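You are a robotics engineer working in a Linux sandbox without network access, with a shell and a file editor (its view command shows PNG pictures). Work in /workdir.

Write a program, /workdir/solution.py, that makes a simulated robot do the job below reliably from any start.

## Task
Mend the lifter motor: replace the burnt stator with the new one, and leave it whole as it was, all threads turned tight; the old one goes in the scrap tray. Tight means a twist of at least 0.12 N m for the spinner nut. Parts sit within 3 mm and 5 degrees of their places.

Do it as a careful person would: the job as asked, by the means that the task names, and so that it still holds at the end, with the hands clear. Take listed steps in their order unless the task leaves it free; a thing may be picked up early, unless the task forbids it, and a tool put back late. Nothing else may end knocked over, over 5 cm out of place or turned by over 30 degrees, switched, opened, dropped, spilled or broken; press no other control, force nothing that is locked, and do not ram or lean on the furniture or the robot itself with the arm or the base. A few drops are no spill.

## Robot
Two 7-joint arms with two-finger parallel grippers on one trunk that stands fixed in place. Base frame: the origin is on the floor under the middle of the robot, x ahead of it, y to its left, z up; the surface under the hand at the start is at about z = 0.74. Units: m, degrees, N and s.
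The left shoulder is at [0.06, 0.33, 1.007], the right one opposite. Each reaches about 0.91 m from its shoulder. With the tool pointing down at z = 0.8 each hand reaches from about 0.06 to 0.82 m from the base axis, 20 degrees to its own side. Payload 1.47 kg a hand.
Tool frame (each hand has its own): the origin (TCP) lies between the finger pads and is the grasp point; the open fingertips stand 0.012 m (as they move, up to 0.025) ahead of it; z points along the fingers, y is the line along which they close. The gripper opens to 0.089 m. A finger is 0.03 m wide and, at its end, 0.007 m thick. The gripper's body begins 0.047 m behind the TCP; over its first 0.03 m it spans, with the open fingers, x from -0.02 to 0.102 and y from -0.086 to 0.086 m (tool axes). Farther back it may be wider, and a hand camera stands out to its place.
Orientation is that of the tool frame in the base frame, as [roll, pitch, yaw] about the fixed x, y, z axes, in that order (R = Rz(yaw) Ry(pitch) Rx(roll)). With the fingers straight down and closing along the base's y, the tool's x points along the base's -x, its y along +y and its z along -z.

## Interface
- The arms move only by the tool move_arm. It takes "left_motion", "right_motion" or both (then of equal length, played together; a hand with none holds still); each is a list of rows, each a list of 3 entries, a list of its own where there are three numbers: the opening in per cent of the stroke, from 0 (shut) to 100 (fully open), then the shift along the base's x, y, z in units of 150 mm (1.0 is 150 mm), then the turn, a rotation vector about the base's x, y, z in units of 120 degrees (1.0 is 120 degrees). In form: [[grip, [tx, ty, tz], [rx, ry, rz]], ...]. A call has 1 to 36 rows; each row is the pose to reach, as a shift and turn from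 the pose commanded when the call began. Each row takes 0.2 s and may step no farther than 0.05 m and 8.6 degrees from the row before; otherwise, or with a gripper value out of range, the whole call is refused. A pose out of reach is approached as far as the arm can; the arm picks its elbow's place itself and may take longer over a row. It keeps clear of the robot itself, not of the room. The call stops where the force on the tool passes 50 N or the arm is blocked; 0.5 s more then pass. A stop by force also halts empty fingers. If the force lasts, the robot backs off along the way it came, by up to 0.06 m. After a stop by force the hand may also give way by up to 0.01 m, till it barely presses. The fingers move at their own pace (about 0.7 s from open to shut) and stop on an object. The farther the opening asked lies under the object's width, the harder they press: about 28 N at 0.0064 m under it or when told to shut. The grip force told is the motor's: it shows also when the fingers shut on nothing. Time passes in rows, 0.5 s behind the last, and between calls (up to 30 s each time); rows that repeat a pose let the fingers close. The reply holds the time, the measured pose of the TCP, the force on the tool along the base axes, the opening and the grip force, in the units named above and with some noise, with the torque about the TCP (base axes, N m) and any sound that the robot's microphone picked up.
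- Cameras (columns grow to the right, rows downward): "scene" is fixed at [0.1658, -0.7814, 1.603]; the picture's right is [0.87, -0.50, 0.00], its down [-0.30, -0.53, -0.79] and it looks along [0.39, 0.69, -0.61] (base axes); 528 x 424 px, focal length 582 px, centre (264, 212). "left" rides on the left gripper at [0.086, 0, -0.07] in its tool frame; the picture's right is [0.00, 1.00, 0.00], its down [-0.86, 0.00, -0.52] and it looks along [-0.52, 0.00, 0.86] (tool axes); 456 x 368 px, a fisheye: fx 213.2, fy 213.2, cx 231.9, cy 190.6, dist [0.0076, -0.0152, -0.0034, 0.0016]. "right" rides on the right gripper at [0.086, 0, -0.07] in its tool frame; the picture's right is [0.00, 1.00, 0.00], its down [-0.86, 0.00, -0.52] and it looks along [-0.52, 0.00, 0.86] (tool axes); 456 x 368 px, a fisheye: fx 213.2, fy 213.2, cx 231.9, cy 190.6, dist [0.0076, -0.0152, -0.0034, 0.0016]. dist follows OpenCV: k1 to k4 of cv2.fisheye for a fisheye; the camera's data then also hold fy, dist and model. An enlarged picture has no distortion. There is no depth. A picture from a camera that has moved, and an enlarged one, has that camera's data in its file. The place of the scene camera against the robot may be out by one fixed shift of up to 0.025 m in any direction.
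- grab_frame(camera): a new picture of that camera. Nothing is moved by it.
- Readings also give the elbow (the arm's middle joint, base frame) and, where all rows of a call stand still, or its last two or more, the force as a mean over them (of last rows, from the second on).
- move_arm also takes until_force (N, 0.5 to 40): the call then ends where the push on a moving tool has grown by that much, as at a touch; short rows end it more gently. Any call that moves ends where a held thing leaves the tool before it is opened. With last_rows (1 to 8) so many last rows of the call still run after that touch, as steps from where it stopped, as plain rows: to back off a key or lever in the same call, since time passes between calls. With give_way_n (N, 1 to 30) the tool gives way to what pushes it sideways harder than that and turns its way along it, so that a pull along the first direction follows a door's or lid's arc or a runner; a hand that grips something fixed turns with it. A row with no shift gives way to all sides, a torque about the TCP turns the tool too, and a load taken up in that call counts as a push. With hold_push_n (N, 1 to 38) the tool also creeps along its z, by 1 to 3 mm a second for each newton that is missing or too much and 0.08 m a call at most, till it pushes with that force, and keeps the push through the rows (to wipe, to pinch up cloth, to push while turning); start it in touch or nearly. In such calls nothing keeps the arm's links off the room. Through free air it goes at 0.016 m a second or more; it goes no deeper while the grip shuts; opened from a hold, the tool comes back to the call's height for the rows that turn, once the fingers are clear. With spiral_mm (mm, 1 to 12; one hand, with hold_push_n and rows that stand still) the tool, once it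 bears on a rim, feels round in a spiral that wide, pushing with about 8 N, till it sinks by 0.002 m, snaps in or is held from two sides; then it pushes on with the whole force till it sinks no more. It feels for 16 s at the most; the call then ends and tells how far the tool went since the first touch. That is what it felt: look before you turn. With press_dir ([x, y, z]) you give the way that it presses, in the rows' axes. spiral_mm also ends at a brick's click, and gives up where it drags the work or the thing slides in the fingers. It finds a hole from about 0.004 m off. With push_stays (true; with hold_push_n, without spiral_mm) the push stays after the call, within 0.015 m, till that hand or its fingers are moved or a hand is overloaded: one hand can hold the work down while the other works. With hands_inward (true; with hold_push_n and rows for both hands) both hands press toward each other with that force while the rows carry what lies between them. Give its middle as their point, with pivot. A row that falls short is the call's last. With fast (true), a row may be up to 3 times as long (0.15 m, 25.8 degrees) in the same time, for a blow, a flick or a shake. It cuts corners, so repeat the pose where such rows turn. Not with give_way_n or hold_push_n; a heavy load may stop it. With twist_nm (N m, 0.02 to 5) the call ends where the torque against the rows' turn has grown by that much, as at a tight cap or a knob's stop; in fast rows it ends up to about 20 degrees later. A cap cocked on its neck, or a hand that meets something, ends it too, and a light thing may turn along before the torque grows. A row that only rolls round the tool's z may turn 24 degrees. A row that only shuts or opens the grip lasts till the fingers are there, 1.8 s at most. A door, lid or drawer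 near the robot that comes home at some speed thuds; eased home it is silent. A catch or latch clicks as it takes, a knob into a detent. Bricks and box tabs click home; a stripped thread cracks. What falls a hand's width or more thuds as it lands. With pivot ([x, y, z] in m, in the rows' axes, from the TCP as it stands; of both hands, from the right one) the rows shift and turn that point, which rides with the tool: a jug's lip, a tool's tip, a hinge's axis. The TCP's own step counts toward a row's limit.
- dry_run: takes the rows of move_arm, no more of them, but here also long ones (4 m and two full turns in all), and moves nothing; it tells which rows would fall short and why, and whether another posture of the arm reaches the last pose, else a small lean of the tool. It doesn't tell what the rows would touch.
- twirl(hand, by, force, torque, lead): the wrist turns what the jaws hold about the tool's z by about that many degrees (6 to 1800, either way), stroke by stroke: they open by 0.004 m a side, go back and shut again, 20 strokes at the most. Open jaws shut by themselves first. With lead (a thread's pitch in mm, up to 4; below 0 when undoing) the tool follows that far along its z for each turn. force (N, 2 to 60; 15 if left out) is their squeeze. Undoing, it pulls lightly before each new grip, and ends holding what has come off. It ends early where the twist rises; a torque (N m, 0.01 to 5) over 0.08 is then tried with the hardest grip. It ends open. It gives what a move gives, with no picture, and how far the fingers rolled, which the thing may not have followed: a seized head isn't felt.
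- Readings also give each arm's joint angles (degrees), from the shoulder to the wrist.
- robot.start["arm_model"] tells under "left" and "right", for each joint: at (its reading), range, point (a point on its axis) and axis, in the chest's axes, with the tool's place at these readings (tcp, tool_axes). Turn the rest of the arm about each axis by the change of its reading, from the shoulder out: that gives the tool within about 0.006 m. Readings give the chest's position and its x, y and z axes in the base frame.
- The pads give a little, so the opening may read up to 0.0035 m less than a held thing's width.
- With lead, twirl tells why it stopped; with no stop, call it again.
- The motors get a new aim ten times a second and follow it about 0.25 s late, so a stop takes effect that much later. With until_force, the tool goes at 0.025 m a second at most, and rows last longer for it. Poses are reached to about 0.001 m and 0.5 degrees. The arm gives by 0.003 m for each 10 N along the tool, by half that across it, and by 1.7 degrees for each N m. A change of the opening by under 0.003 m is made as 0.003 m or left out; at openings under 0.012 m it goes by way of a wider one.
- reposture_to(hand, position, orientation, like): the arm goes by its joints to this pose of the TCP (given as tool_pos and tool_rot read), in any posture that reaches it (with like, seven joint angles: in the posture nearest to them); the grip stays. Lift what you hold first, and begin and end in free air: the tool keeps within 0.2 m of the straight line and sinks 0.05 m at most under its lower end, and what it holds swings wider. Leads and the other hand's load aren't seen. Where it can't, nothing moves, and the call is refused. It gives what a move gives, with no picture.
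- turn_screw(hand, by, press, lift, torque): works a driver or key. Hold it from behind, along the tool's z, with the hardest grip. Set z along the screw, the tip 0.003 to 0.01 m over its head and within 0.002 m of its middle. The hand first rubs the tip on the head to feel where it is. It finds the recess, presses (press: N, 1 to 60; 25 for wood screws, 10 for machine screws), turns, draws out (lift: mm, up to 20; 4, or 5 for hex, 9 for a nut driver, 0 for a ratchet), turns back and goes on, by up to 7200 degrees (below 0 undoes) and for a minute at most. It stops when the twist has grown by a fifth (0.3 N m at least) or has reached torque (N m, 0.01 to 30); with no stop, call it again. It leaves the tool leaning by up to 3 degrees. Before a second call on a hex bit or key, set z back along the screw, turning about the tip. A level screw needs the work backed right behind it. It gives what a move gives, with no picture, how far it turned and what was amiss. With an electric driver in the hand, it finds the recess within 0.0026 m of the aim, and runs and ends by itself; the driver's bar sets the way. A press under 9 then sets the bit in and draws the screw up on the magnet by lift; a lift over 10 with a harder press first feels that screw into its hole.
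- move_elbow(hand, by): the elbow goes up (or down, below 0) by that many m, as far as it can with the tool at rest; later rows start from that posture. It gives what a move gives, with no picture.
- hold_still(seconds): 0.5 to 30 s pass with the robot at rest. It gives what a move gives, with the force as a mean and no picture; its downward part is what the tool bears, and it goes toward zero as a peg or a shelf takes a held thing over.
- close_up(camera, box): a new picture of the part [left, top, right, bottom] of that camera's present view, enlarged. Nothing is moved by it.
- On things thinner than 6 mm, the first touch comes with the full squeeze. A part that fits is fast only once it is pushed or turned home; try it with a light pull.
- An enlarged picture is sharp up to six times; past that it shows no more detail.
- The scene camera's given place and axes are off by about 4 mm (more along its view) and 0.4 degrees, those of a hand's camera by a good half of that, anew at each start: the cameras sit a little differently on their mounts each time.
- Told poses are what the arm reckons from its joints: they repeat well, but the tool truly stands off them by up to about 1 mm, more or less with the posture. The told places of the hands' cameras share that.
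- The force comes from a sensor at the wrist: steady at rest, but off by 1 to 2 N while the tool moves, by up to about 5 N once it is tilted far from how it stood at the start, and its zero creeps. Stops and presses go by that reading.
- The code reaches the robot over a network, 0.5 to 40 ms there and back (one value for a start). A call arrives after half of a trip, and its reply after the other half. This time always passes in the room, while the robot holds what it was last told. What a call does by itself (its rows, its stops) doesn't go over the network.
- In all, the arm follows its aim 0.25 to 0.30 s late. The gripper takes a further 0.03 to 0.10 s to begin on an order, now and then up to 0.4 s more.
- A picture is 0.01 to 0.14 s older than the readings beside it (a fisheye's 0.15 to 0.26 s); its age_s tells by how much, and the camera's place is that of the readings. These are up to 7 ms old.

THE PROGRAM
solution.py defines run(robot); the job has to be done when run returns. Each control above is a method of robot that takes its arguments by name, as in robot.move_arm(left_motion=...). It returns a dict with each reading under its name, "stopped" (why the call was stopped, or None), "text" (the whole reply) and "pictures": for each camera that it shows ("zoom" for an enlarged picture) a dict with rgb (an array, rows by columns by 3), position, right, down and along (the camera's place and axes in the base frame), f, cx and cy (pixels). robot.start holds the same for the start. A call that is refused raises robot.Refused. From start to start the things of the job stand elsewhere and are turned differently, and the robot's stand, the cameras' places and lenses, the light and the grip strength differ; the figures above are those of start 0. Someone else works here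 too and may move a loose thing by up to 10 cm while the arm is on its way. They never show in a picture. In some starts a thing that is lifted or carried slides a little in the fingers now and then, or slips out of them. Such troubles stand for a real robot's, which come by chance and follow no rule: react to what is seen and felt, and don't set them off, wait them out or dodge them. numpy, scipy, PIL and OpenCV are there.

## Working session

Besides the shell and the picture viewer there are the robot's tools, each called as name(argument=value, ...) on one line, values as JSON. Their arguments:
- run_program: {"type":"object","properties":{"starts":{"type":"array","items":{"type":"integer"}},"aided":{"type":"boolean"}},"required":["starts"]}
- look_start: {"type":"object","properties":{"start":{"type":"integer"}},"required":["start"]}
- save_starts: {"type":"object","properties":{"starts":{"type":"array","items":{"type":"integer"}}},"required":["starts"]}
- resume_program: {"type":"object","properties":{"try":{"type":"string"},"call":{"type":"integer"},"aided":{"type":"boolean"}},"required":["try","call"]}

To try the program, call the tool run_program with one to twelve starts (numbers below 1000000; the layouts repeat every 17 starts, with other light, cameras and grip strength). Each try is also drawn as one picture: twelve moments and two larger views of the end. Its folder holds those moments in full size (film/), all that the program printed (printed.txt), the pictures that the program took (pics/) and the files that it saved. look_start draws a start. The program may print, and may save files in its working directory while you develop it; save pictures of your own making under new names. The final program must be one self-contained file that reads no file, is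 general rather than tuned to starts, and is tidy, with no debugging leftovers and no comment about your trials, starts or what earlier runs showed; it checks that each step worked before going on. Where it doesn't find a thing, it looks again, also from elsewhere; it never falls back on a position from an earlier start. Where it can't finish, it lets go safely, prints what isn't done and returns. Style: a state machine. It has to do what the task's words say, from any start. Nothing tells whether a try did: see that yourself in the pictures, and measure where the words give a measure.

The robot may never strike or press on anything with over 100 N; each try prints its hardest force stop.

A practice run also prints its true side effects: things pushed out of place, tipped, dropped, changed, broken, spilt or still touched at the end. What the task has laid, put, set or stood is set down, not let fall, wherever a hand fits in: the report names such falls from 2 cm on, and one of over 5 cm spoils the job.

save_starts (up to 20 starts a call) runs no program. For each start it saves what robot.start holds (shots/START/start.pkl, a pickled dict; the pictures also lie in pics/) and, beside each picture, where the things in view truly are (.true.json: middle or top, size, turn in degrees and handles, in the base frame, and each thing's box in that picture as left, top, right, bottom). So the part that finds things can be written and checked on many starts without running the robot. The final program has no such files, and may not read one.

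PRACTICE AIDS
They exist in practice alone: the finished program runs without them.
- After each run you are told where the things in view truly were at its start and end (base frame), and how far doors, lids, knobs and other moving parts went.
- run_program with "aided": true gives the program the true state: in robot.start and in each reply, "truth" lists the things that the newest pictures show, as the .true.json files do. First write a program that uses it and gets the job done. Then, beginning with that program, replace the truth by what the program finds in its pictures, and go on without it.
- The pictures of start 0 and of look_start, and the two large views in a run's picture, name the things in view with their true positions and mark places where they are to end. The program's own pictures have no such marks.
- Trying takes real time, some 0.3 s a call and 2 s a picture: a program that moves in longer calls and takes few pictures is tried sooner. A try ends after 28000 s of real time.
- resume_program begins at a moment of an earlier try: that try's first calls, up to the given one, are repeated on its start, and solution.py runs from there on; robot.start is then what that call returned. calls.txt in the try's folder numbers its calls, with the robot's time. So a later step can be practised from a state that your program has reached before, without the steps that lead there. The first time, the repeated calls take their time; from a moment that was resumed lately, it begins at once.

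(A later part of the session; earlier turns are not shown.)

View /workdir/m.png

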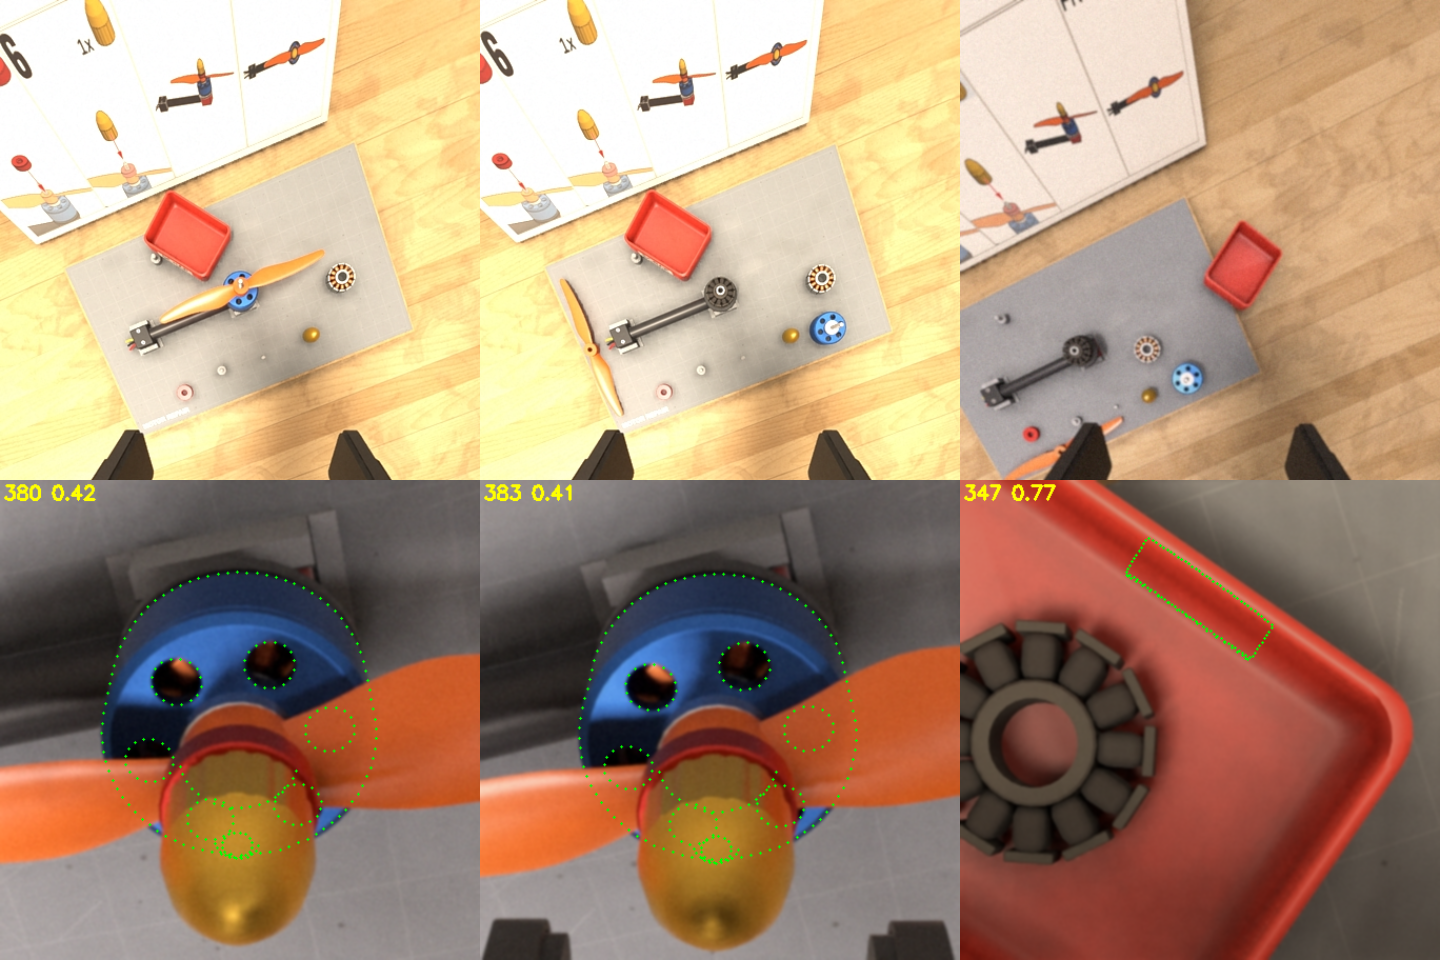

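```bash
cd /workdir && wc -l sol/*.py && cat sol/g_job.py
```

```text
  132 sol/a_geo.py
  263 sol/b_vis.py
  145 sol/c_parts.py
  221 sol/d_arm.py
  326 sol/e_bench.py
  423 sol/f_work.py
  334 sol/g_job.py
 1844 total

# ----------------------------------------------------------------------------- the job

class State(Enum):
    SURVEY = "find the motor"
    REVIEW = "look the board over"
    SEARCH = "find the {}"
    RIGHT = "stand the {} up"
    MOVE = "move the {} to a free place"
    SHOVE = "push the {} into the open"
    UNSCREW = "unscrew the {}"
    LIFT_OFF = "lift off the {}"
    PULL_OFF = "pull off the {}"
    SCRAP = "lay the {} in the scrap tray"
    FIT = "fit the {}"
    SNAP = "snap the {} home"
    TIGHTEN = "tighten the {}"
    INSPECT = "inspect the work"
    DONE = "done"


ATTEMPTS = 8
BELL_TOP = 0.0178
THREAD_PITCH = 0.001
THREAD_LENGTH = 0.006
TIGHTENING_TORQUE = 0.2
NUDGES = MM * np.array([(0, 0, 0), (1.2, 0, 0), (-1.2, 0, 0), (0, 1.2, 0), (0, -1.2, 0),
                        (2.4, 0, 0), (-2.4, 0, 0)])


class Job(Worker):
    """The state machine. What is known of the bench decides which state comes next."""

    def __init__(self, robot):
        super().__init__(robot)
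        self.done = set()
        self.propeller_yaw = None
        self.handlers = {
            State.SURVEY: self.survey, State.REVIEW: self.review, State.SEARCH: self.find,
            State.RIGHT: self.relocate, State.MOVE: self.relocate, State.SHOVE: self.shove,
            State.UNSCREW: self.unscrew, State.LIFT_OFF: self.lift_off, State.PULL_OFF: self.pull_off,
            State.SCRAP: self.scrap, State.FIT: self.fit, State.SNAP: self.snap,
            State.TIGHTEN: self.tighten, State.INSPECT: self.inspect}

    def step(self):
        """The step of the repair that is due, and the part that it is about."""
        mounted = self.bench.mounted
        if BURNT in mounted[:-1]:
            return {NUT: State.UNSCREW, BELL: State.PULL_OFF}.get(mounted[-1], State.LIFT_OFF), mounted[-1]
        if State.SCRAP not in self.done:
            return State.SCRAP, BURNT
        if BELL in mounted and State.SNAP not in self.done:
            return State.SNAP, BELL
        if mounted[-1:] == [PROPELLER] and abs(wrap(self.bench.yaws[PROPELLER] - self.propeller_yaw, 180)) > 3.5:
            return State.LIFT_OFF, PROPELLER
        for part in (WASHER, NUT) if BELL in mounted else ():
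            if self.bench.under_blades(part, self.arms):
                return (State.LIFT_OFF, mounted[-1]) if PROPELLER in mounted else (State.MOVE, part)
        if len(mounted) < len(NEW_BUILD):
            return State.FIT, NEW_BUILD[len(mounted)]
        return next((state for state in (State.TIGHTEN, State.INSPECT) if state not in self.done), State.DONE), NUT

    def due(self):
        """The next state: the step that is due, or what has to be put right before it."""
        bench = self.bench
        if State.SURVEY not in self.done:
            return State.SURVEY, BELL
        state, part = self.step()
        if state is not State.DONE and State.REVIEW not in self.done:
            return State.REVIEW, part
        for other, pose in bench.loose.items():
            if pose.pos[2] > bench.motor.pos[2] + 0.01:  # it has come to lie on the motor
                state, part = State.MOVE, other
        for needed in (part, TRAY) if state is State.SCRAP else (part,):
            if not bench.knows(needed):
                return State.SEARCH, needed
        if part in bench.loose:
            if bench.pick_up(part, self.arms):
                return State.RIGHT if bench.loose[part].tilt > FALLEN else state, part
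            if not (part is BURNT and bench.in_tray(part)):
                blocker = bench.blocker(part, self.arms)
                return (State.MOVE, blocker) if blocker else (State.SHOVE, part)
        return state, part

    def run(self):
        attempts = Counter()
        state, part = self.due()
        while state is not State.DONE and attempts[state, part] < ATTEMPTS:
            attempts[state, part] += state is not State.REVIEW
            self.done.discard(State.REVIEW)
            try:
                self.handlers[state](part)
            except Trouble as trouble:
                print(f"Setback while trying to {state.value.format(part.name)}: {trouble}.")
                self.recover()
            self.relax()
            state, part = self.due()
        for arm in self.arms:
            with suppress(Trouble):
                self.travel(arm, arm.home)
        if state is State.DONE:
            print("The motor is mended, and the burnt stator lies in the scrap tray.")
        else:
            print(f"Not done: could not {state.value.format(part.name)}, nor do what follows.")

    def recover(self):
        """Free the hands: lift them clear, and lay down what is still held."""
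        with suppress(Trouble):
            if self.hold:
                self.check_hold()
        for arm in sorted(self.arms, key=lambda arm: arm is self.helper):
            with suppress(Trouble):
                if not (self.hold and self.hold.arm is arm) and arm.opening < arm.gap - 3 * MM:
                    arm.grip(arm.gap + FINGER_PLAY)
                arm.move(self.above(arm.aim))
        self.helper = None
        for lay_down in (self.park, self.park, self.park, self.let_down):
            self.relax()
            with suppress(Trouble):
                if self.hold:
                    lay_down()

    def relax(self):
        for arm in self.arms:
            with suppress(Trouble):
                if arm.cramped:
                    arm.relax()

    # --- the states

    def survey(self, _):
        for arm in self.arms:
            self.travel(arm, arm.home)
            arm.calibrate()
        self.find_motor()
        for arm in sorted(self.arms, key=lambda arm: arm is self.nearest(self.bench.motor.pos)):
            self.balance_colours(arm)
        self.bench.yaws[PROPELLER] = 90.0
        self.measure(self.approach_motor(), PROPELLER)
        self.propeller_yaw = self.bench.yaws[PROPELLER]
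        self.done.add(State.SURVEY)

    def review(self, _):
        """Search for all that has been moved, or has not been seen since it was lost."""
        self.done.add(State.REVIEW)
        wanted = NEW_BUILD + [TRAY] + ([] if State.SCRAP in self.done else [BURNT])
        for part in self.strays() + [part for part in wanted if not self.bench.knows(part)]:
            with suppress(Trouble):
                self.find(part)

    def relocate(self, part):
        self.take(part, self.bench.pick_up(part, self.arms))
        self.park()

    def shove(self, part):
        """Stroke a part into the open, and have it searched for again."""
        stroke = self.bench.way_out(part, self.arms)
        self.bench.forget(part)
        if stroke is None:
            raise Trouble("no hand has room to push it")
        arm, start, shift = stroke
        arm.opening = 0.0
        self.travel(arm, start + 0.03 * UP)
        self.lower(arm, start + 0.006 * UP)
        arm.feel(start + -0.0025 * UP, 3, step=MM)
        arm.feel(arm.aim + shift, 6, step=2.5 * MM)
        arm.move(arm.aim + 0.003 * (UP - unit(shift)))
        arm.move(self.above(arm.aim))

    def unscrew(self, nut):
        """Twirling with lead pulls at the nut, which can lift the boom: that is for the last turn."""
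        for _ in range(6):
            plan = self.choose(nut, self.arms, CENTRED)
            self.reach(nut, plan)
            arm, turns = plan.arm, (THREAD_LENGTH - self.bench.slackness) / THREAD_PITCH
            if turns > 1.3:
                arm.twirl(by=-360 * min(turns - 0.5, 3), force=30, torque=0.6)
                continue
            if turns < 0.3:  # a nut that merely sits on its thread clings to it, so it is run on first
                arm.twirl(by=540, force=30, lead=THREAD_PITCH / MM)
            reply = arm.twirl(by=-900, force=30, lead=-THREAD_PITCH / MM)
            if "come off" in (reply["stopped"] or ""):
                hold = self.grasp(nut, plan)
                if not self.snagged(arm, nut):
                    self.lift(hold)
                    return self.park()
                arm.grip(nut.width + FINGER_PLAY)
        raise Trouble("it does not come off its thread")

    def lift_off(self, part):
        self.take(part, self.choose(part, self.arms, ANY_STYLE))
        self.park()

    def pull_off(self, bell):
        """The bell is snapped on and the boom lies loose, so the other hand holds the boom down."""
        bench = self.bench
        helper = self.nearest(bench.motor(Y))
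        puller = next(arm for arm in self.arms if arm is not helper)
        rot = turn(-30 * bench.motor.rot[:, 0]) @ tool_rot(bench.board().yaw)
        press = Pose((0, 0.072, -0.002), bench.motor.rot.T @ rot).raised(-fingertip(0.0))
        helper.opening = STROKE
        self.travel(helper, bench.motor @ press)
        self.measure_motor(helper)
        helper.grip(0.0)
        helper.move(self.above(bench.motor @ press))
        self.lower(helper, bench.motor @ press + 0.008 * UP)
        if not helper.feel(bench.motor @ press + -0.006 * UP, 4):
            raise Trouble("the boom is not felt")
        helper.play([helper.aim + -0.009 * UP])
        self.helper = helper
        plan = self.choose(bell, [puller], [Style(lean=45)])
        self.reach(bell, plan)
        hold = self.grasp(bell, plan)
        puller.feel(puller.aim + 0.014 * UP, 35, step=0.8 * MM)
        self.lift(hold)
        self.helper = None
        helper.move(helper.aim + 0.06 * (UP + 0.6 * bench.motor.rot[:, 1]))
        self.park()

    def scrap(self, stator):
        bench = self.bench
        plan = bench.plan(stator, self.arms, ANY_STYLE, bench.loose[TRAY].raised(TRAY_FLOOR))
        if plan is None and bench.in_tray(stator):
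            bench.forget(stator)
            return self.done.add(State.SCRAP)
        if plan is None:
            return self.relocate(stator)
        self.take(stator, plan)
        self.stand_back(bench.loose[TRAY].raised(TRAY_FLOOR) @ Pose((0, 0, 0), turn(plan.turn * UP)), 0.05, 0.0)
        floor = self.measure(plan.arm, TRAY).raised(TRAY_FLOOR)
        cost, target = bench.best_turn(self.hold, floor)
        if not np.isfinite(cost):
            raise Trouble("the hand has no room in the tray")
        self.set_down(target)
        bench.forget(stator)
        self.done.add(State.SCRAP)

    def fit(self, part):
        bench = self.bench
        if part is NEW:
            bench.yaws[part] = bench.yaws[BURNT]
        if part is PROPELLER:
            bench.yaws[part] = self.propeller_yaw
        bench.slackness = THREAD_LENGTH
        period = {NUT: 15, NEW: 30}.get(part, 360)
        plan = bench.plan(part, self.arms, CENTRED if part is NUT else ANY_STYLE, bench.seat(part), period)
        if plan is None:
            return self.relocate(part)
        self.take(part, plan)
        arm = plan.arm
        bench.yaws[part] += plan.turn
        self.stand_back(bench.seat(part), 0.02, 0.04)
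        self.measure_motor(arm)
        self.slide_on()
        if part is NUT:
            arm.twirl(by=720, force=30, lead=THREAD_PITCH / MM)
        self.release()
        bench.mounted.append(part)
        arm.move(self.above(arm.aim))
        self.measure_seat(arm, part)
        if part not in bench.mounted:
            raise Trouble("it is not seen on its seat")

    def slide_on(self):
        """Lower the held part over the post or shaft, feeling round if it lands on the top."""
        arm, part = self.hold[:2]
        seat = self.bench.seat(part)
        entry = self.bench.top() - seat.pos[2] + 0.003
        arm.move(self.above(self.tool_for(seat)))
        for nudge in NUDGES @ turn(heading_of(arm.aim.rot) * UP).T:
            if not self.measure_hold() or part is NUT and not self.can_twirl():
                raise Trouble("it sits badly in the fingers")
            arm.move(self.tool_for(seat) + nudge + entry * UP)
            arm.feel(self.tool_for(seat) + nudge + -0.012 * UP, 7, step=1.2 * MM)
            self.check_hold()
            if self.is_down(seat) or self.measure_hold() and self.is_down(seat):
                return
            arm.move(Pose([*arm.aim.pos[:2], self.tool_for(seat).pos[2] + entry], arm.aim.rot))
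        raise Trouble("it does not slide on")

    def can_twirl(self):
        """Whether the held part is straight in the fingers, and they reach down to its wall."""
        _, part, pose, _ = self.hold
        return pose.tilt > 176 and pose.pos[2] - fingertip(part.width) < part.wall.max() - 0.004

    def is_down(self, seat):
        return self.hold.arm.pose.pos[2] - self.tool_for(seat).pos[2] < 0.004

    def snap(self, bell):
        """The bell would slip in a grip, so the fingertips push on it, astride its collar."""
        bench = self.bench
        arm = self.nearest(bench.motor.pos)
        arm.opening = 0.023
        push = Pose(BELL_TOP * UP, tool_rot(arm.outward(bench.motor.pos))).raised(-fingertip(arm.opening))
        self.travel(arm, push + bench.seat(bell).pos + 0.04 * UP)
        push += self.measure(arm, bell).pos
        arm.move(push + 0.035 * UP)
        if not arm.feel(push + -0.012 * UP, 4, step=2.5 * MM) or arm.pose.pos[2] > push.pos[2] + 0.005:
            raise Trouble("the fingertips do not come down on it")
        for force in (26, 36):
            arm.press(force)
            if "snap" in self.rig.heard.rpartition("pop")[2]:
                return self.done.add(State.SNAP)
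        raise Trouble("no snap is heard")

    def tighten(self, nut):
        for _ in range(5):
            plan = self.choose(nut, self.arms, CENTRED)
            self.reach(nut, plan)
            reply = plan.arm.twirl(by=1080, force=30, lead=THREAD_PITCH / MM, torque=TIGHTENING_TORQUE)
            if "torque asked for" in (reply["stopped"] or ""):
                return self.done.add(State.TIGHTEN)
        raise Trouble("the twist does not rise")

    def inspect(self, nut):
        """See that the tight nut is down on the washer, and that the tray holds the burnt stator."""
        bench = self.bench
        self.measure(self.approach_motor(), nut)
        if bench.slackness > 1.5 * MM:
            self.done.remove(State.TIGHTEN)
            self.unscrew(nut)
            raise Trouble("the nut stuck fast above its seat")
        tray = bench.loose.get(TRAY)
        if tray:
            floor = np.array(list(itertools.product(np.linspace(-0.04, 0.04, 21), np.linspace(-0.03, 0.03, 15), [0.01])))
            view = self.hover(tray.pos, 0.13).look(tray.pos, 0.12)
            if view.shows(SOOT, tray(floor)[None]).mean() < 0.08:
                self.done.remove(State.SCRAP)
                raise Trouble("the burnt stator is not in the tray")
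        self.done.add(State.INSPECT)


def run(robot):
    Job(robot).run()
```

```bash
cd /workdir && cat sol/f_work.py
```

```text
# ----------------------------------------------------------------------------- the worker

# A part in a hand; pose is in the tool's frame, stance as in a plan.
Hold = namedtuple("Hold", "arm part pose stance")

SEARCH_POINTS = np.array([(0, 0, 0), (0, -0.17, 0), (0, 0.17, 0), (-0.17, 0, 0), (0, -0.32, 0),
                          (0, 0.32, 0), (-0.17, -0.25, 0), (-0.17, 0.25, 0)])
WORK_AREA = Pose((0.66, 0.05, 0.75))
LIKELY, SURE = 0.75, 1.0  # the support of a sighting, over the part's clarity


def variants(part, pose, tilts=(0,)):
    """Guesses at a part's pose, tilted and turned about its middle."""
    return [part.turned(pose, turn(tilt * toward(way)) @ turn(spin * pose.axis))
            for tilt in tilts for way in np.arange(0.0, 360.0, 20 if tilt > FALLEN else 40 if tilt else 360)
            for spin in part.spins]


def likeliest(fits, margin):
    """The first of some fits, the simplest, that is within margin of the best one."""
    best = max(fit.support for fit in fits)
    return next(fit for fit in fits if fit.support >= best - margin)


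class Worker:
    """Looks for parts, takes them up and lays them down."""

    def __init__(self, robot):
        self.rig = Rig(robot)
        self.arms = [Arm(self.rig, side) for side in ("left", "right")]
        self.bench = Bench()
        self.hold = None
        self.helper = None
        self.tare = 0.0

    # --- moving

    def nearest(self, point):
        return min(self.arms, key=lambda arm: norm(point - arm.shoulder))

    def above(self, pose):
        return self.bench.above(pose) if self.bench.motor else pose

    def travel(self, arm, goal):
        """Take a hand over everything to above goal, once the other one is out of the way."""
        for other in self.arms:
            if other not in (arm, self.helper) and goal is not arm.home:
                self.travel(other, other.home)
        arm.move(self.above(arm.aim))
        arm.move(self.above(goal))

    def lower(self, arm, goal):
        """Come down to goal, where nothing should be."""
        if arm.feel(goal, 6, step=4 * MM):
            raise Trouble(f"the {arm.side} hand was stopped on its way down")

    # --- looking

    def hover(self, point, height, arm=None):
        """Bring a camera to look down on a point; tells its arm."""
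        arm = arm or self.nearest(point)
        heading = arm.outward(point)
        vantage = Pose(point + height * (UP - 0.57 * toward(heading)), tool_rot(heading, 25))
        vantage += max(0.4 - (vantage.pos - arm.shoulder) @ toward(heading), 0.0) * toward(heading)
        while arm.slack(self.above(vantage)) < 0.02:
            vantage += -0.01 * toward(heading)
        arm.opening = STROKE
        self.travel(arm, vantage)
        return arm

    def overlook(self, point, arm=None):
        """A wide view of the table about a point."""
        return self.hover(point, 0.23, arm).look(point, 0.45)

    def approach_motor(self):
        """Bring a hand over the motor, which its camera then sees aslant; tells its arm."""
        seat = self.bench.seat(NUT)
        arm = self.nearest(seat.pos)
        arm.opening = STROKE
        self.travel(arm, Pose(seat.pos + 0.05 * UP, tool_rot(arm.outward(seat.pos))))
        return arm

    def balance_colours(self, arm):
        """Take the camera's colour cast from the grey board."""
        board = self.bench.board()
        view = self.overlook(board.pos, arm)
        grid = itertools.product(*np.linspace(-0.9 * BOARD_HALF, 0.9 * BOARD_HALF, 15).T, [0.0])
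        arm.balance = arm.balance * view.balance(board(list(grid)))

    def sight(self, arm, part, guesses, radius):
        """Measure a loose part that may lie within radius of one of the guesses; tells how sure that is."""
        if guesses[0].tilt > INVERTED:
            pose, certainty = self.sight(arm, part, [part.flipped(guess) for guess in guesses], radius)
            return part.flipped(pose), certainty
        size = part.length if part is TRAY else np.hypot(part.width, part.height)
        view = arm.look(guesses[0].raised(part.height / 2).pos, size + 2 * radius + 0.01)
        spin = 8 if part in (BELL, TRAY) else 0
        spread = np.array([0.003, 0.003, 0.005, 8, 8, spin])
        free = max((match(part.outline, view, list(group), radius, spread)
                    for _, group in itertools.groupby(guesses, lambda guess: round(guess.tilt))),
                   key=lambda fit: fit.support)
        level = part.at_rest(free.pose)
        middle, height = part.middle(level), part.middle(self.bench.grounded(part, level))[2]
        grounded = level + (view.hit(view.project(middle), height) - middle)
        swing = 8 if level.tilt > FALLEN else spin
        fits = [refine(part.outline, [view], pose, np.array([0.003, 0.003, rise, 0, 0, swing]), np.eye(3))
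                for pose, rise in ((grounded, 0.0002), (level, 0.004))]
        fits.append(free)
        pose = likeliest(fits[:1] + [fit for fit in fits if not self.bench.sunk(part, fit.pose)], 0.08).pose
        certainty = part.has_colour(view, pose) * max(fit.support for fit in fits) / part.clarity
        if pose.tilt > FALLEN:
            certainty *= 0.88  # a side view has few edges, so other things match it more easily
        elif part in (NEW, BURNT):
            pose = teeth(view, pose)
        elif part is PROPELLER and certainty > LIKELY:
            pose = self.blades(arm, pose)
        return pose, certainty

    def inverted(self, arm, part, pose):
        """Whether a flat part shows the bevel of its underside."""
        if not part.bevel or pose.tilt > FALLEN:
            return False
        bevel = Outline([rim(part.bevel, part.height / MM, ANY, count=60)])
        view = arm.look(pose.raised(part.height).pos, 0.04)
        return refine(bevel, [view], pose, np.array([0.0001] * 2 + [0] * 4), spans=(3, 3)).support > 0.2

    def blades(self, arm, hub):
        """The propeller's pose, turned by the least angle that puts its tips on its x axis."""
        middle = PROPELLER.middle(hub)
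        tips = bearing(arm.look(middle, 0.24), PROPELLER.colour, middle, (0.07, 0.097), 180)
        return Pose(hub.pos, turn(wrap(tips - hub.yaw, 180) * UP) @ hub.rot)

    def candidates(self, view, part, any_colour):
        """Rough poses of what may be the part: near the board, and no picture on the leaflet."""
        bench, board = self.bench, self.bench.board()
        ignore = bench.things() if any_colour else bench.boom() if part is BURNT else None
        for pose in patches(view, part, board.pos[2] + part.waist, ignore, any_colour):
            ahead, aside, _ = board.inverse()(pose.pos) / [*BOARD_HALF, 1.0]
            if -2.3 < ahead < 1.1 and abs(aside) < 2.0:
                middle = view.hit(view.project(pose.pos), bench.floor(pose.pos) + part.waist)
                yield Pose(middle, pose.rot).raised(-part.waist)

    def sightings(self, part):
        """Fly over the table, and measure what has the part's colour, or else about its size."""
        tried = []
        for point in self.bench.board()(SEARCH_POINTS):
            view = self.overlook(point)
            for any_colour in False, True:
                fresh = (rough for rough in self.candidates(view, part, any_colour)
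                         if all(norm(rough.pos - place) > 0.008 for place in tried))
                for rough in itertools.islice(fresh, 3):
                    tried.append(rough.pos)
                    yield self.identify(part, rough)

    def identify(self, part, rough):
        """Look closely at what may be the part, in any posture; tells its pose and how sure that is."""
        arm = self.hover(rough.pos, 0.13 if part is TRAY else 0.1)
        guesses = [self.bench.grounded(part, guess) for guess in variants(part, rough, (0, 18, 36) + part.rests[1:])]
        pose, certainty = self.sight(arm, part, guesses, 0.02)
        return part.flipped(pose) if certainty > LIKELY and self.inverted(arm, part, pose) else pose, certainty

    def find(self, part):
        """Search for a part: on the motor, if it could have fallen there, and then on the table."""
        bench = self.bench
        bench.forget(part)
        fits_next = part in OLD_BUILD[len(bench.mounted):][:1] + NEW_BUILD[len(bench.mounted):][:1]
        if fits_next and self.measure_seat(self.approach_motor(), part):
            return
        found, best = None, LIKELY
        for pose, certainty in self.sightings(part):
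            if certainty > best:
                found, best = pose, certainty
            if best > SURE:
                break
        if found is None:
            raise Trouble(f"the {part.name} is nowhere to be seen")
        bench.loose[part] = found

    def strays(self):
        """Look the board over; tells the parts that are no longer where they were."""
        view = self.overlook(self.bench.board().pos)

        def is_there(part, pose):
            middle = part.middle(pose)
            roughs = patches(view, part, middle[2], any_colour=part is NEW and FALLEN < pose.tilt < INVERTED)
            return any(norm((rough.pos - middle)[:2]) < 0.015 for rough in roughs)

        return [part for part, pose in self.bench.loose.items() if not is_there(part, pose)]

    def find_motor(self):
        """Search for the bell; the board under it and the boom's dark end give the motor's yaw."""
        for point in WORK_AREA(SEARCH_POINTS):
            arm = self.nearest(point)
            for rough in patches(self.overlook(point), BELL, point[2] + 0.045)[:3]:
                guesses = variants(BELL, Pose(rough.pos - 0.015 * UP))
                spread = np.array([0.003, 0.003, 0.004, 0, 0, 8])
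                bell = match(BELL_OUTLINE, arm.look(rough.pos, 0.11), guesses, 0.028, spread)
                if bell.support < 0.3:
                    continue
                seat = bell.pose.raised(-BELL.seat).pos
                view = self.overlook(seat + BOARD_TOP * UP)
                guesses = [Pose(seat, turn(yaw * UP)) for yaw in range(0, 180, 6)]
                board = match(BOARD_OUTLINE, view, guesses, 0.008, np.array([0.003] * 3 + [0, 0, 8]))
                if board.support > 0.25:
                    ends = [Pose(seat, turn(flip * UP) @ board.pose.rot) for flip in (0, 180)]
                    dark = ring(0.008, 0.0)[None] + 0.125 * Y
                    self.bench.motor = max(ends, key=lambda end: view.shows(SOOT, end(dark)).sum())
                    return
        raise Trouble("the motor is nowhere to be seen")

    def measure_motor(self, arm):
        """Measure the motor's axis by the best mark that it now shows."""
        bench = self.bench
        part = next((part for part in (BELL, NEW, BURNT) if part in bench.mounted), None)
        outline, guesses = POST_OUTLINE, [bench.motor]
        if part:
            outline, guesses = part.outline, variants(part, bench.seat(part))
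        view = arm.look(bench.motor.pos + 0.015 * UP, 0.075)
        spread = np.array([0.003, 0.003, 0.003, 1, 1, 8 if part is BELL else 0])
        pose, support = match(outline, view, guesses, 0.012, spread)
        if support < 0.3:
            raise Trouble("the motor is not where it was")
        bench.motor = Pose(pose.raised(-part.seat if part else 0.0).pos, bench.motor.rot)
        if part:
            bench.yaws[part] = (pose if part is BELL else teeth(view, pose)).yaw - bench.motor.yaw

    def measure_seat(self, arm, part):
        """See whether a part is on the motor's axis: on its seat, or stuck above it."""
        bench = self.bench
        bench.forget(part)
        seat = bench.motor @ Pose(part.seat * UP, turn(bench.yaws[part] * UP))
        view = arm.look(seat.raised(part.height / 2 + 0.003).pos, np.hypot(part.width, part.height) + 0.03)
        spread = np.array([0.0003, 0.0003, 0.003, 0, 0, 8 if part is BELL else 0])
        pose, support = max((refine(part.outline, [view], guess.raised(rise), spread)
                             for guess in variants(part, seat) for rise in np.arange(0, 13, 1.5) * MM),
                            key=lambda fit: fit.support)
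        rise = pose.pos[2] - seat.pos[2]
        if support < 0.42 or rise < -0.0025:
            return False
        if part is PROPELLER:
            pose = self.blades(arm, pose)
        if part is NUT:
            bench.slackness = rise
        bench.yaws[part] = pose.yaw - bench.motor.yaw
        if rise < {NUT: 0.009, BELL: 0.005}.get(part, 0.0025):
            bench.mounted.append(part)
        else:
            bench.loose[part] = pose
        return True

    def measure(self, arm, part):
        """Measure a part that the hand is about to take, or to lay something in."""
        bench = self.bench
        expected = bench.pose(part)
        if part in bench.mounted:
            self.measure_motor(arm)
            if part is PROPELLER:
                bench.yaws[part] = self.blades(arm, bench.seat(part)).yaw - bench.motor.yaw
            if part is NUT and not self.measure_seat(arm, part):
                raise Trouble("the nut is not on the shaft")
            return bench.seat(part)
        tilts = (0, 12) if expected.tilt > FALLEN else (0,)  # one side view leaves the tilt in doubt
        pose, certainty = self.sight(arm, part, variants(part, expected, tilts), 0.012)
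        if certainty < LIKELY and not bench.in_view(part, arm.pose(arm.mount.pos)):
            return expected
        if certainty < LIKELY:
            bench.forget(part)
            raise Trouble(f"the {part.name} is no longer where it was")
        if expected.tilt > FALLEN:  # a planned grip is not to roll round with it
            pose = Pose(pose.pos, align(expected.axis, pose.axis) @ expected.rot)
        bench.loose[part] = pose
        return pose

    def measure_hold(self):
        """Measure how the part sits in the fingers, where it may have slid down or turned."""
        self.check_hold()
        arm, part, pose, _ = self.hold
        view = arm.look((arm.pose @ pose).raised(part.height / 2).pos + -0.004 * UP,
                        np.hypot(part.width, part.height) + 0.025)
        level = turn(heading_of(view.tool.rot) * UP)
        guesses = [view.tool @ pose + -sag * UP for sag in np.arange(0, 13, 1.5) * MM]
        spin = 3 if part is BELL else 0
        firm, sagged, turned = np.array([(0.002, 0.0003, 0, 0, 0, spin), (0.0005, 0.0003, 0.002, 0, 0, spin),
                                         (0.003, 0.001, 0.002, 0, 6, spin)])
        pitched = [part.turned(guess, turn(pitch * level[:, 1])) for guess in guesses[::2] for pitch in (0, -10, 10)]
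        slid = max((refine(part.outline, [view], guess, sagged, level) for guess in guesses),
                   key=lambda fit: fit.support)
        fit = likeliest([refine(part.outline, [view], guesses[0], firm, level), slid], 0.07)
        fit = likeliest([fit, match(part.outline, view, pitched, 0.006, turned, level)], 0.15)
        if fit.support > 0.4:
            self.hold = self.hold._replace(pose=view.tool.inverse() @ fit.pose)
        return fit.support > 0.4

    # --- handling

    def aim_at(self, part, plan):
        """Measure a part; tells the tool pose for the planned grip, if that still holds good."""
        tool = self.measure(plan.arm, part) @ plan.grip
        if self.bench.room(part, tool) < 0.5 * MM or norm(turn_of(tool.rot @ plan.arm.aim.rot.T)) > 20:
            raise Trouble(f"the {part.name} lies otherwise than it seemed")
        return tool

    def reach(self, part, plan):
        """Bring the open fingers to both sides of a part."""
        arm = plan.arm
        tool = self.bench.pose(part) @ plan.grip
        self.bench.missed[part].append(heading_of(tool.rot))
        arm.opening = part.width + FINGER_PLAY
        self.travel(arm, tool + 0.035 * UP)
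        self.tare = arm.load
        tool = self.aim_at(part, plan)
        way = unit(UP - tool.rot[2, 1] * tool.rot[:, 1])
        arm.move(tool + way * (arm.aim.pos[2] - tool.pos[2]) / way[2])
        if part in self.bench.loose and self.bench.in_view(part, tool(arm.mount.pos) + 0.03 * way):
            self.lower(arm, tool + 0.03 * way)
            tool = self.aim_at(part, plan)
            arm.move(tool + 0.03 * way)
        if arm.feel(tool, 4, step=2.5 * MM) and (arm.pose.pos - tool.pos) @ way > 2.5 * MM:
            raise Trouble(f"the fingers did not get down beside the {part.name}")
        self.bench.missed[part].clear()

    def grasp(self, part, plan):
        """Shut the fingers on a part."""
        arm = plan.arm
        arm.grip(0.0)
        if not arm.holds(part.width):
            self.bench.loose.pop(part, None)
            raise Trouble(f"the fingers did not get hold of the {part.name}")
        return Hold(arm, part, plan.grip.inverse(), plan.stance)

    def snagged(self, arm, part):
        """Whether the motor hangs on a gripped part; it is then let down again."""
        if not arm.holds(part.width) or arm.load - self.tare < 1.2:
            return False
        arm.feel(arm.aim + -0.03 * UP, 4)
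        return True

    def lift(self, hold):
        """Lift a gripped part clear of where it was."""
        arm, part = hold[:2]
        mounted = part in self.bench.mounted
        clear = self.above(arm.aim)
        self.bench.forget(part)
        self.hold = hold
        if mounted:
            arm.feel(arm.aim + 0.008 * UP, 8, step=4 * MM)
            if self.snagged(arm, part):
                self.hold = None
                raise Trouble(f"the motor came up with the {part.name}")
        self.check_hold()
        arm.move(clear, step=0.008 if mounted else 0.04)
        self.check_hold()

    def choose(self, part, arms, styles):
        plan = self.bench.plan(part, arms, styles)
        if plan is None:
            raise Trouble(f"no hand has room to take the {part.name}")
        return plan

    def take(self, part, plan):
        self.reach(part, plan)
        self.lift(self.grasp(part, plan))

    def check_hold(self):
        arm, part = self.hold[:2]
        if not arm.holds(part.width):
            self.hold = None
            raise Trouble(f"the {part.name} slipped out of the fingers")

    def tool_for(self, target):
        """The tool pose that has the held part at target."""
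        return target @ self.hold.pose.inverse()

    def stand_back(self, target, back, aside):
        """Hover off target, so that the camera sees it past the held part."""
        arm, tool = self.hold.arm, self.tool_for(target)
        side = tool.rot[:, 1] * np.sign(tool.rot[:, 1] @ (arm.shoulder - tool.pos))
        self.travel(arm, tool + (aside * side - back * toward(heading_of(tool.rot))))

    def release(self):
        """Open the fingers; tells where the part was left."""
        arm, part, pose, _ = self.hold
        left = arm.pose @ pose
        self.hold = None
        arm.grip(part.width + FINGER_PLAY)
        return left

    def set_down(self, target):
        """Lower the held part until it is felt to stand on something, and let it go."""
        arm, part = self.hold[:2]
        self.travel(arm, self.tool_for(target))
        self.lower(arm, self.tool_for(target) + 0.022 * UP)
        if target.tilt < FALLEN:
            self.measure_hold()
        touched = arm.feel(self.tool_for(target) + -0.01 * UP, 3)
        self.check_hold()
        if not touched or arm.pose.pos[2] > self.tool_for(target).pos[2] + 0.012:
            raise Trouble(f"the {part.name} did not come down where it should")
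        self.bench.loose[part] = self.release()
        arm.move(self.above(arm.aim))

    def park(self):
        """Lay the held part on a free place of the board."""
        bench, part = self.bench, self.hold.part
        bound_for = bench.loose.get(TRAY, bench.motor) if part is BURNT else bench.motor
        spots = bench.spots(part, self.nearest(bound_for.pos))
        for batch in np.array_split(np.array(spots[::2], object), len(spots) // 12 + 1):
            options = [bench.best_turn(self.hold, spot) for spot in batch]
            cost, target = min(options, key=lambda option: option[0], default=(np.inf, None))
            if np.isfinite(cost):
                self.set_down(target)
                if target.tilt < INVERTED:
                    bench.loose[part] = part.at_rest(bench.loose[part])
                return
        raise Trouble(f"there is no room to lay the {part.name} down")

    def let_down(self):
        """The last resort: lower the held part where it is until it touches, and let it go."""
        arm = self.hold.arm
        arm.feel(Pose([*arm.aim.pos[:2], self.bench.floor(arm.aim.pos)], arm.aim.rot), 3, step=4 * MM)
        self.release()
        arm.move(self.above(arm.aim))
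```

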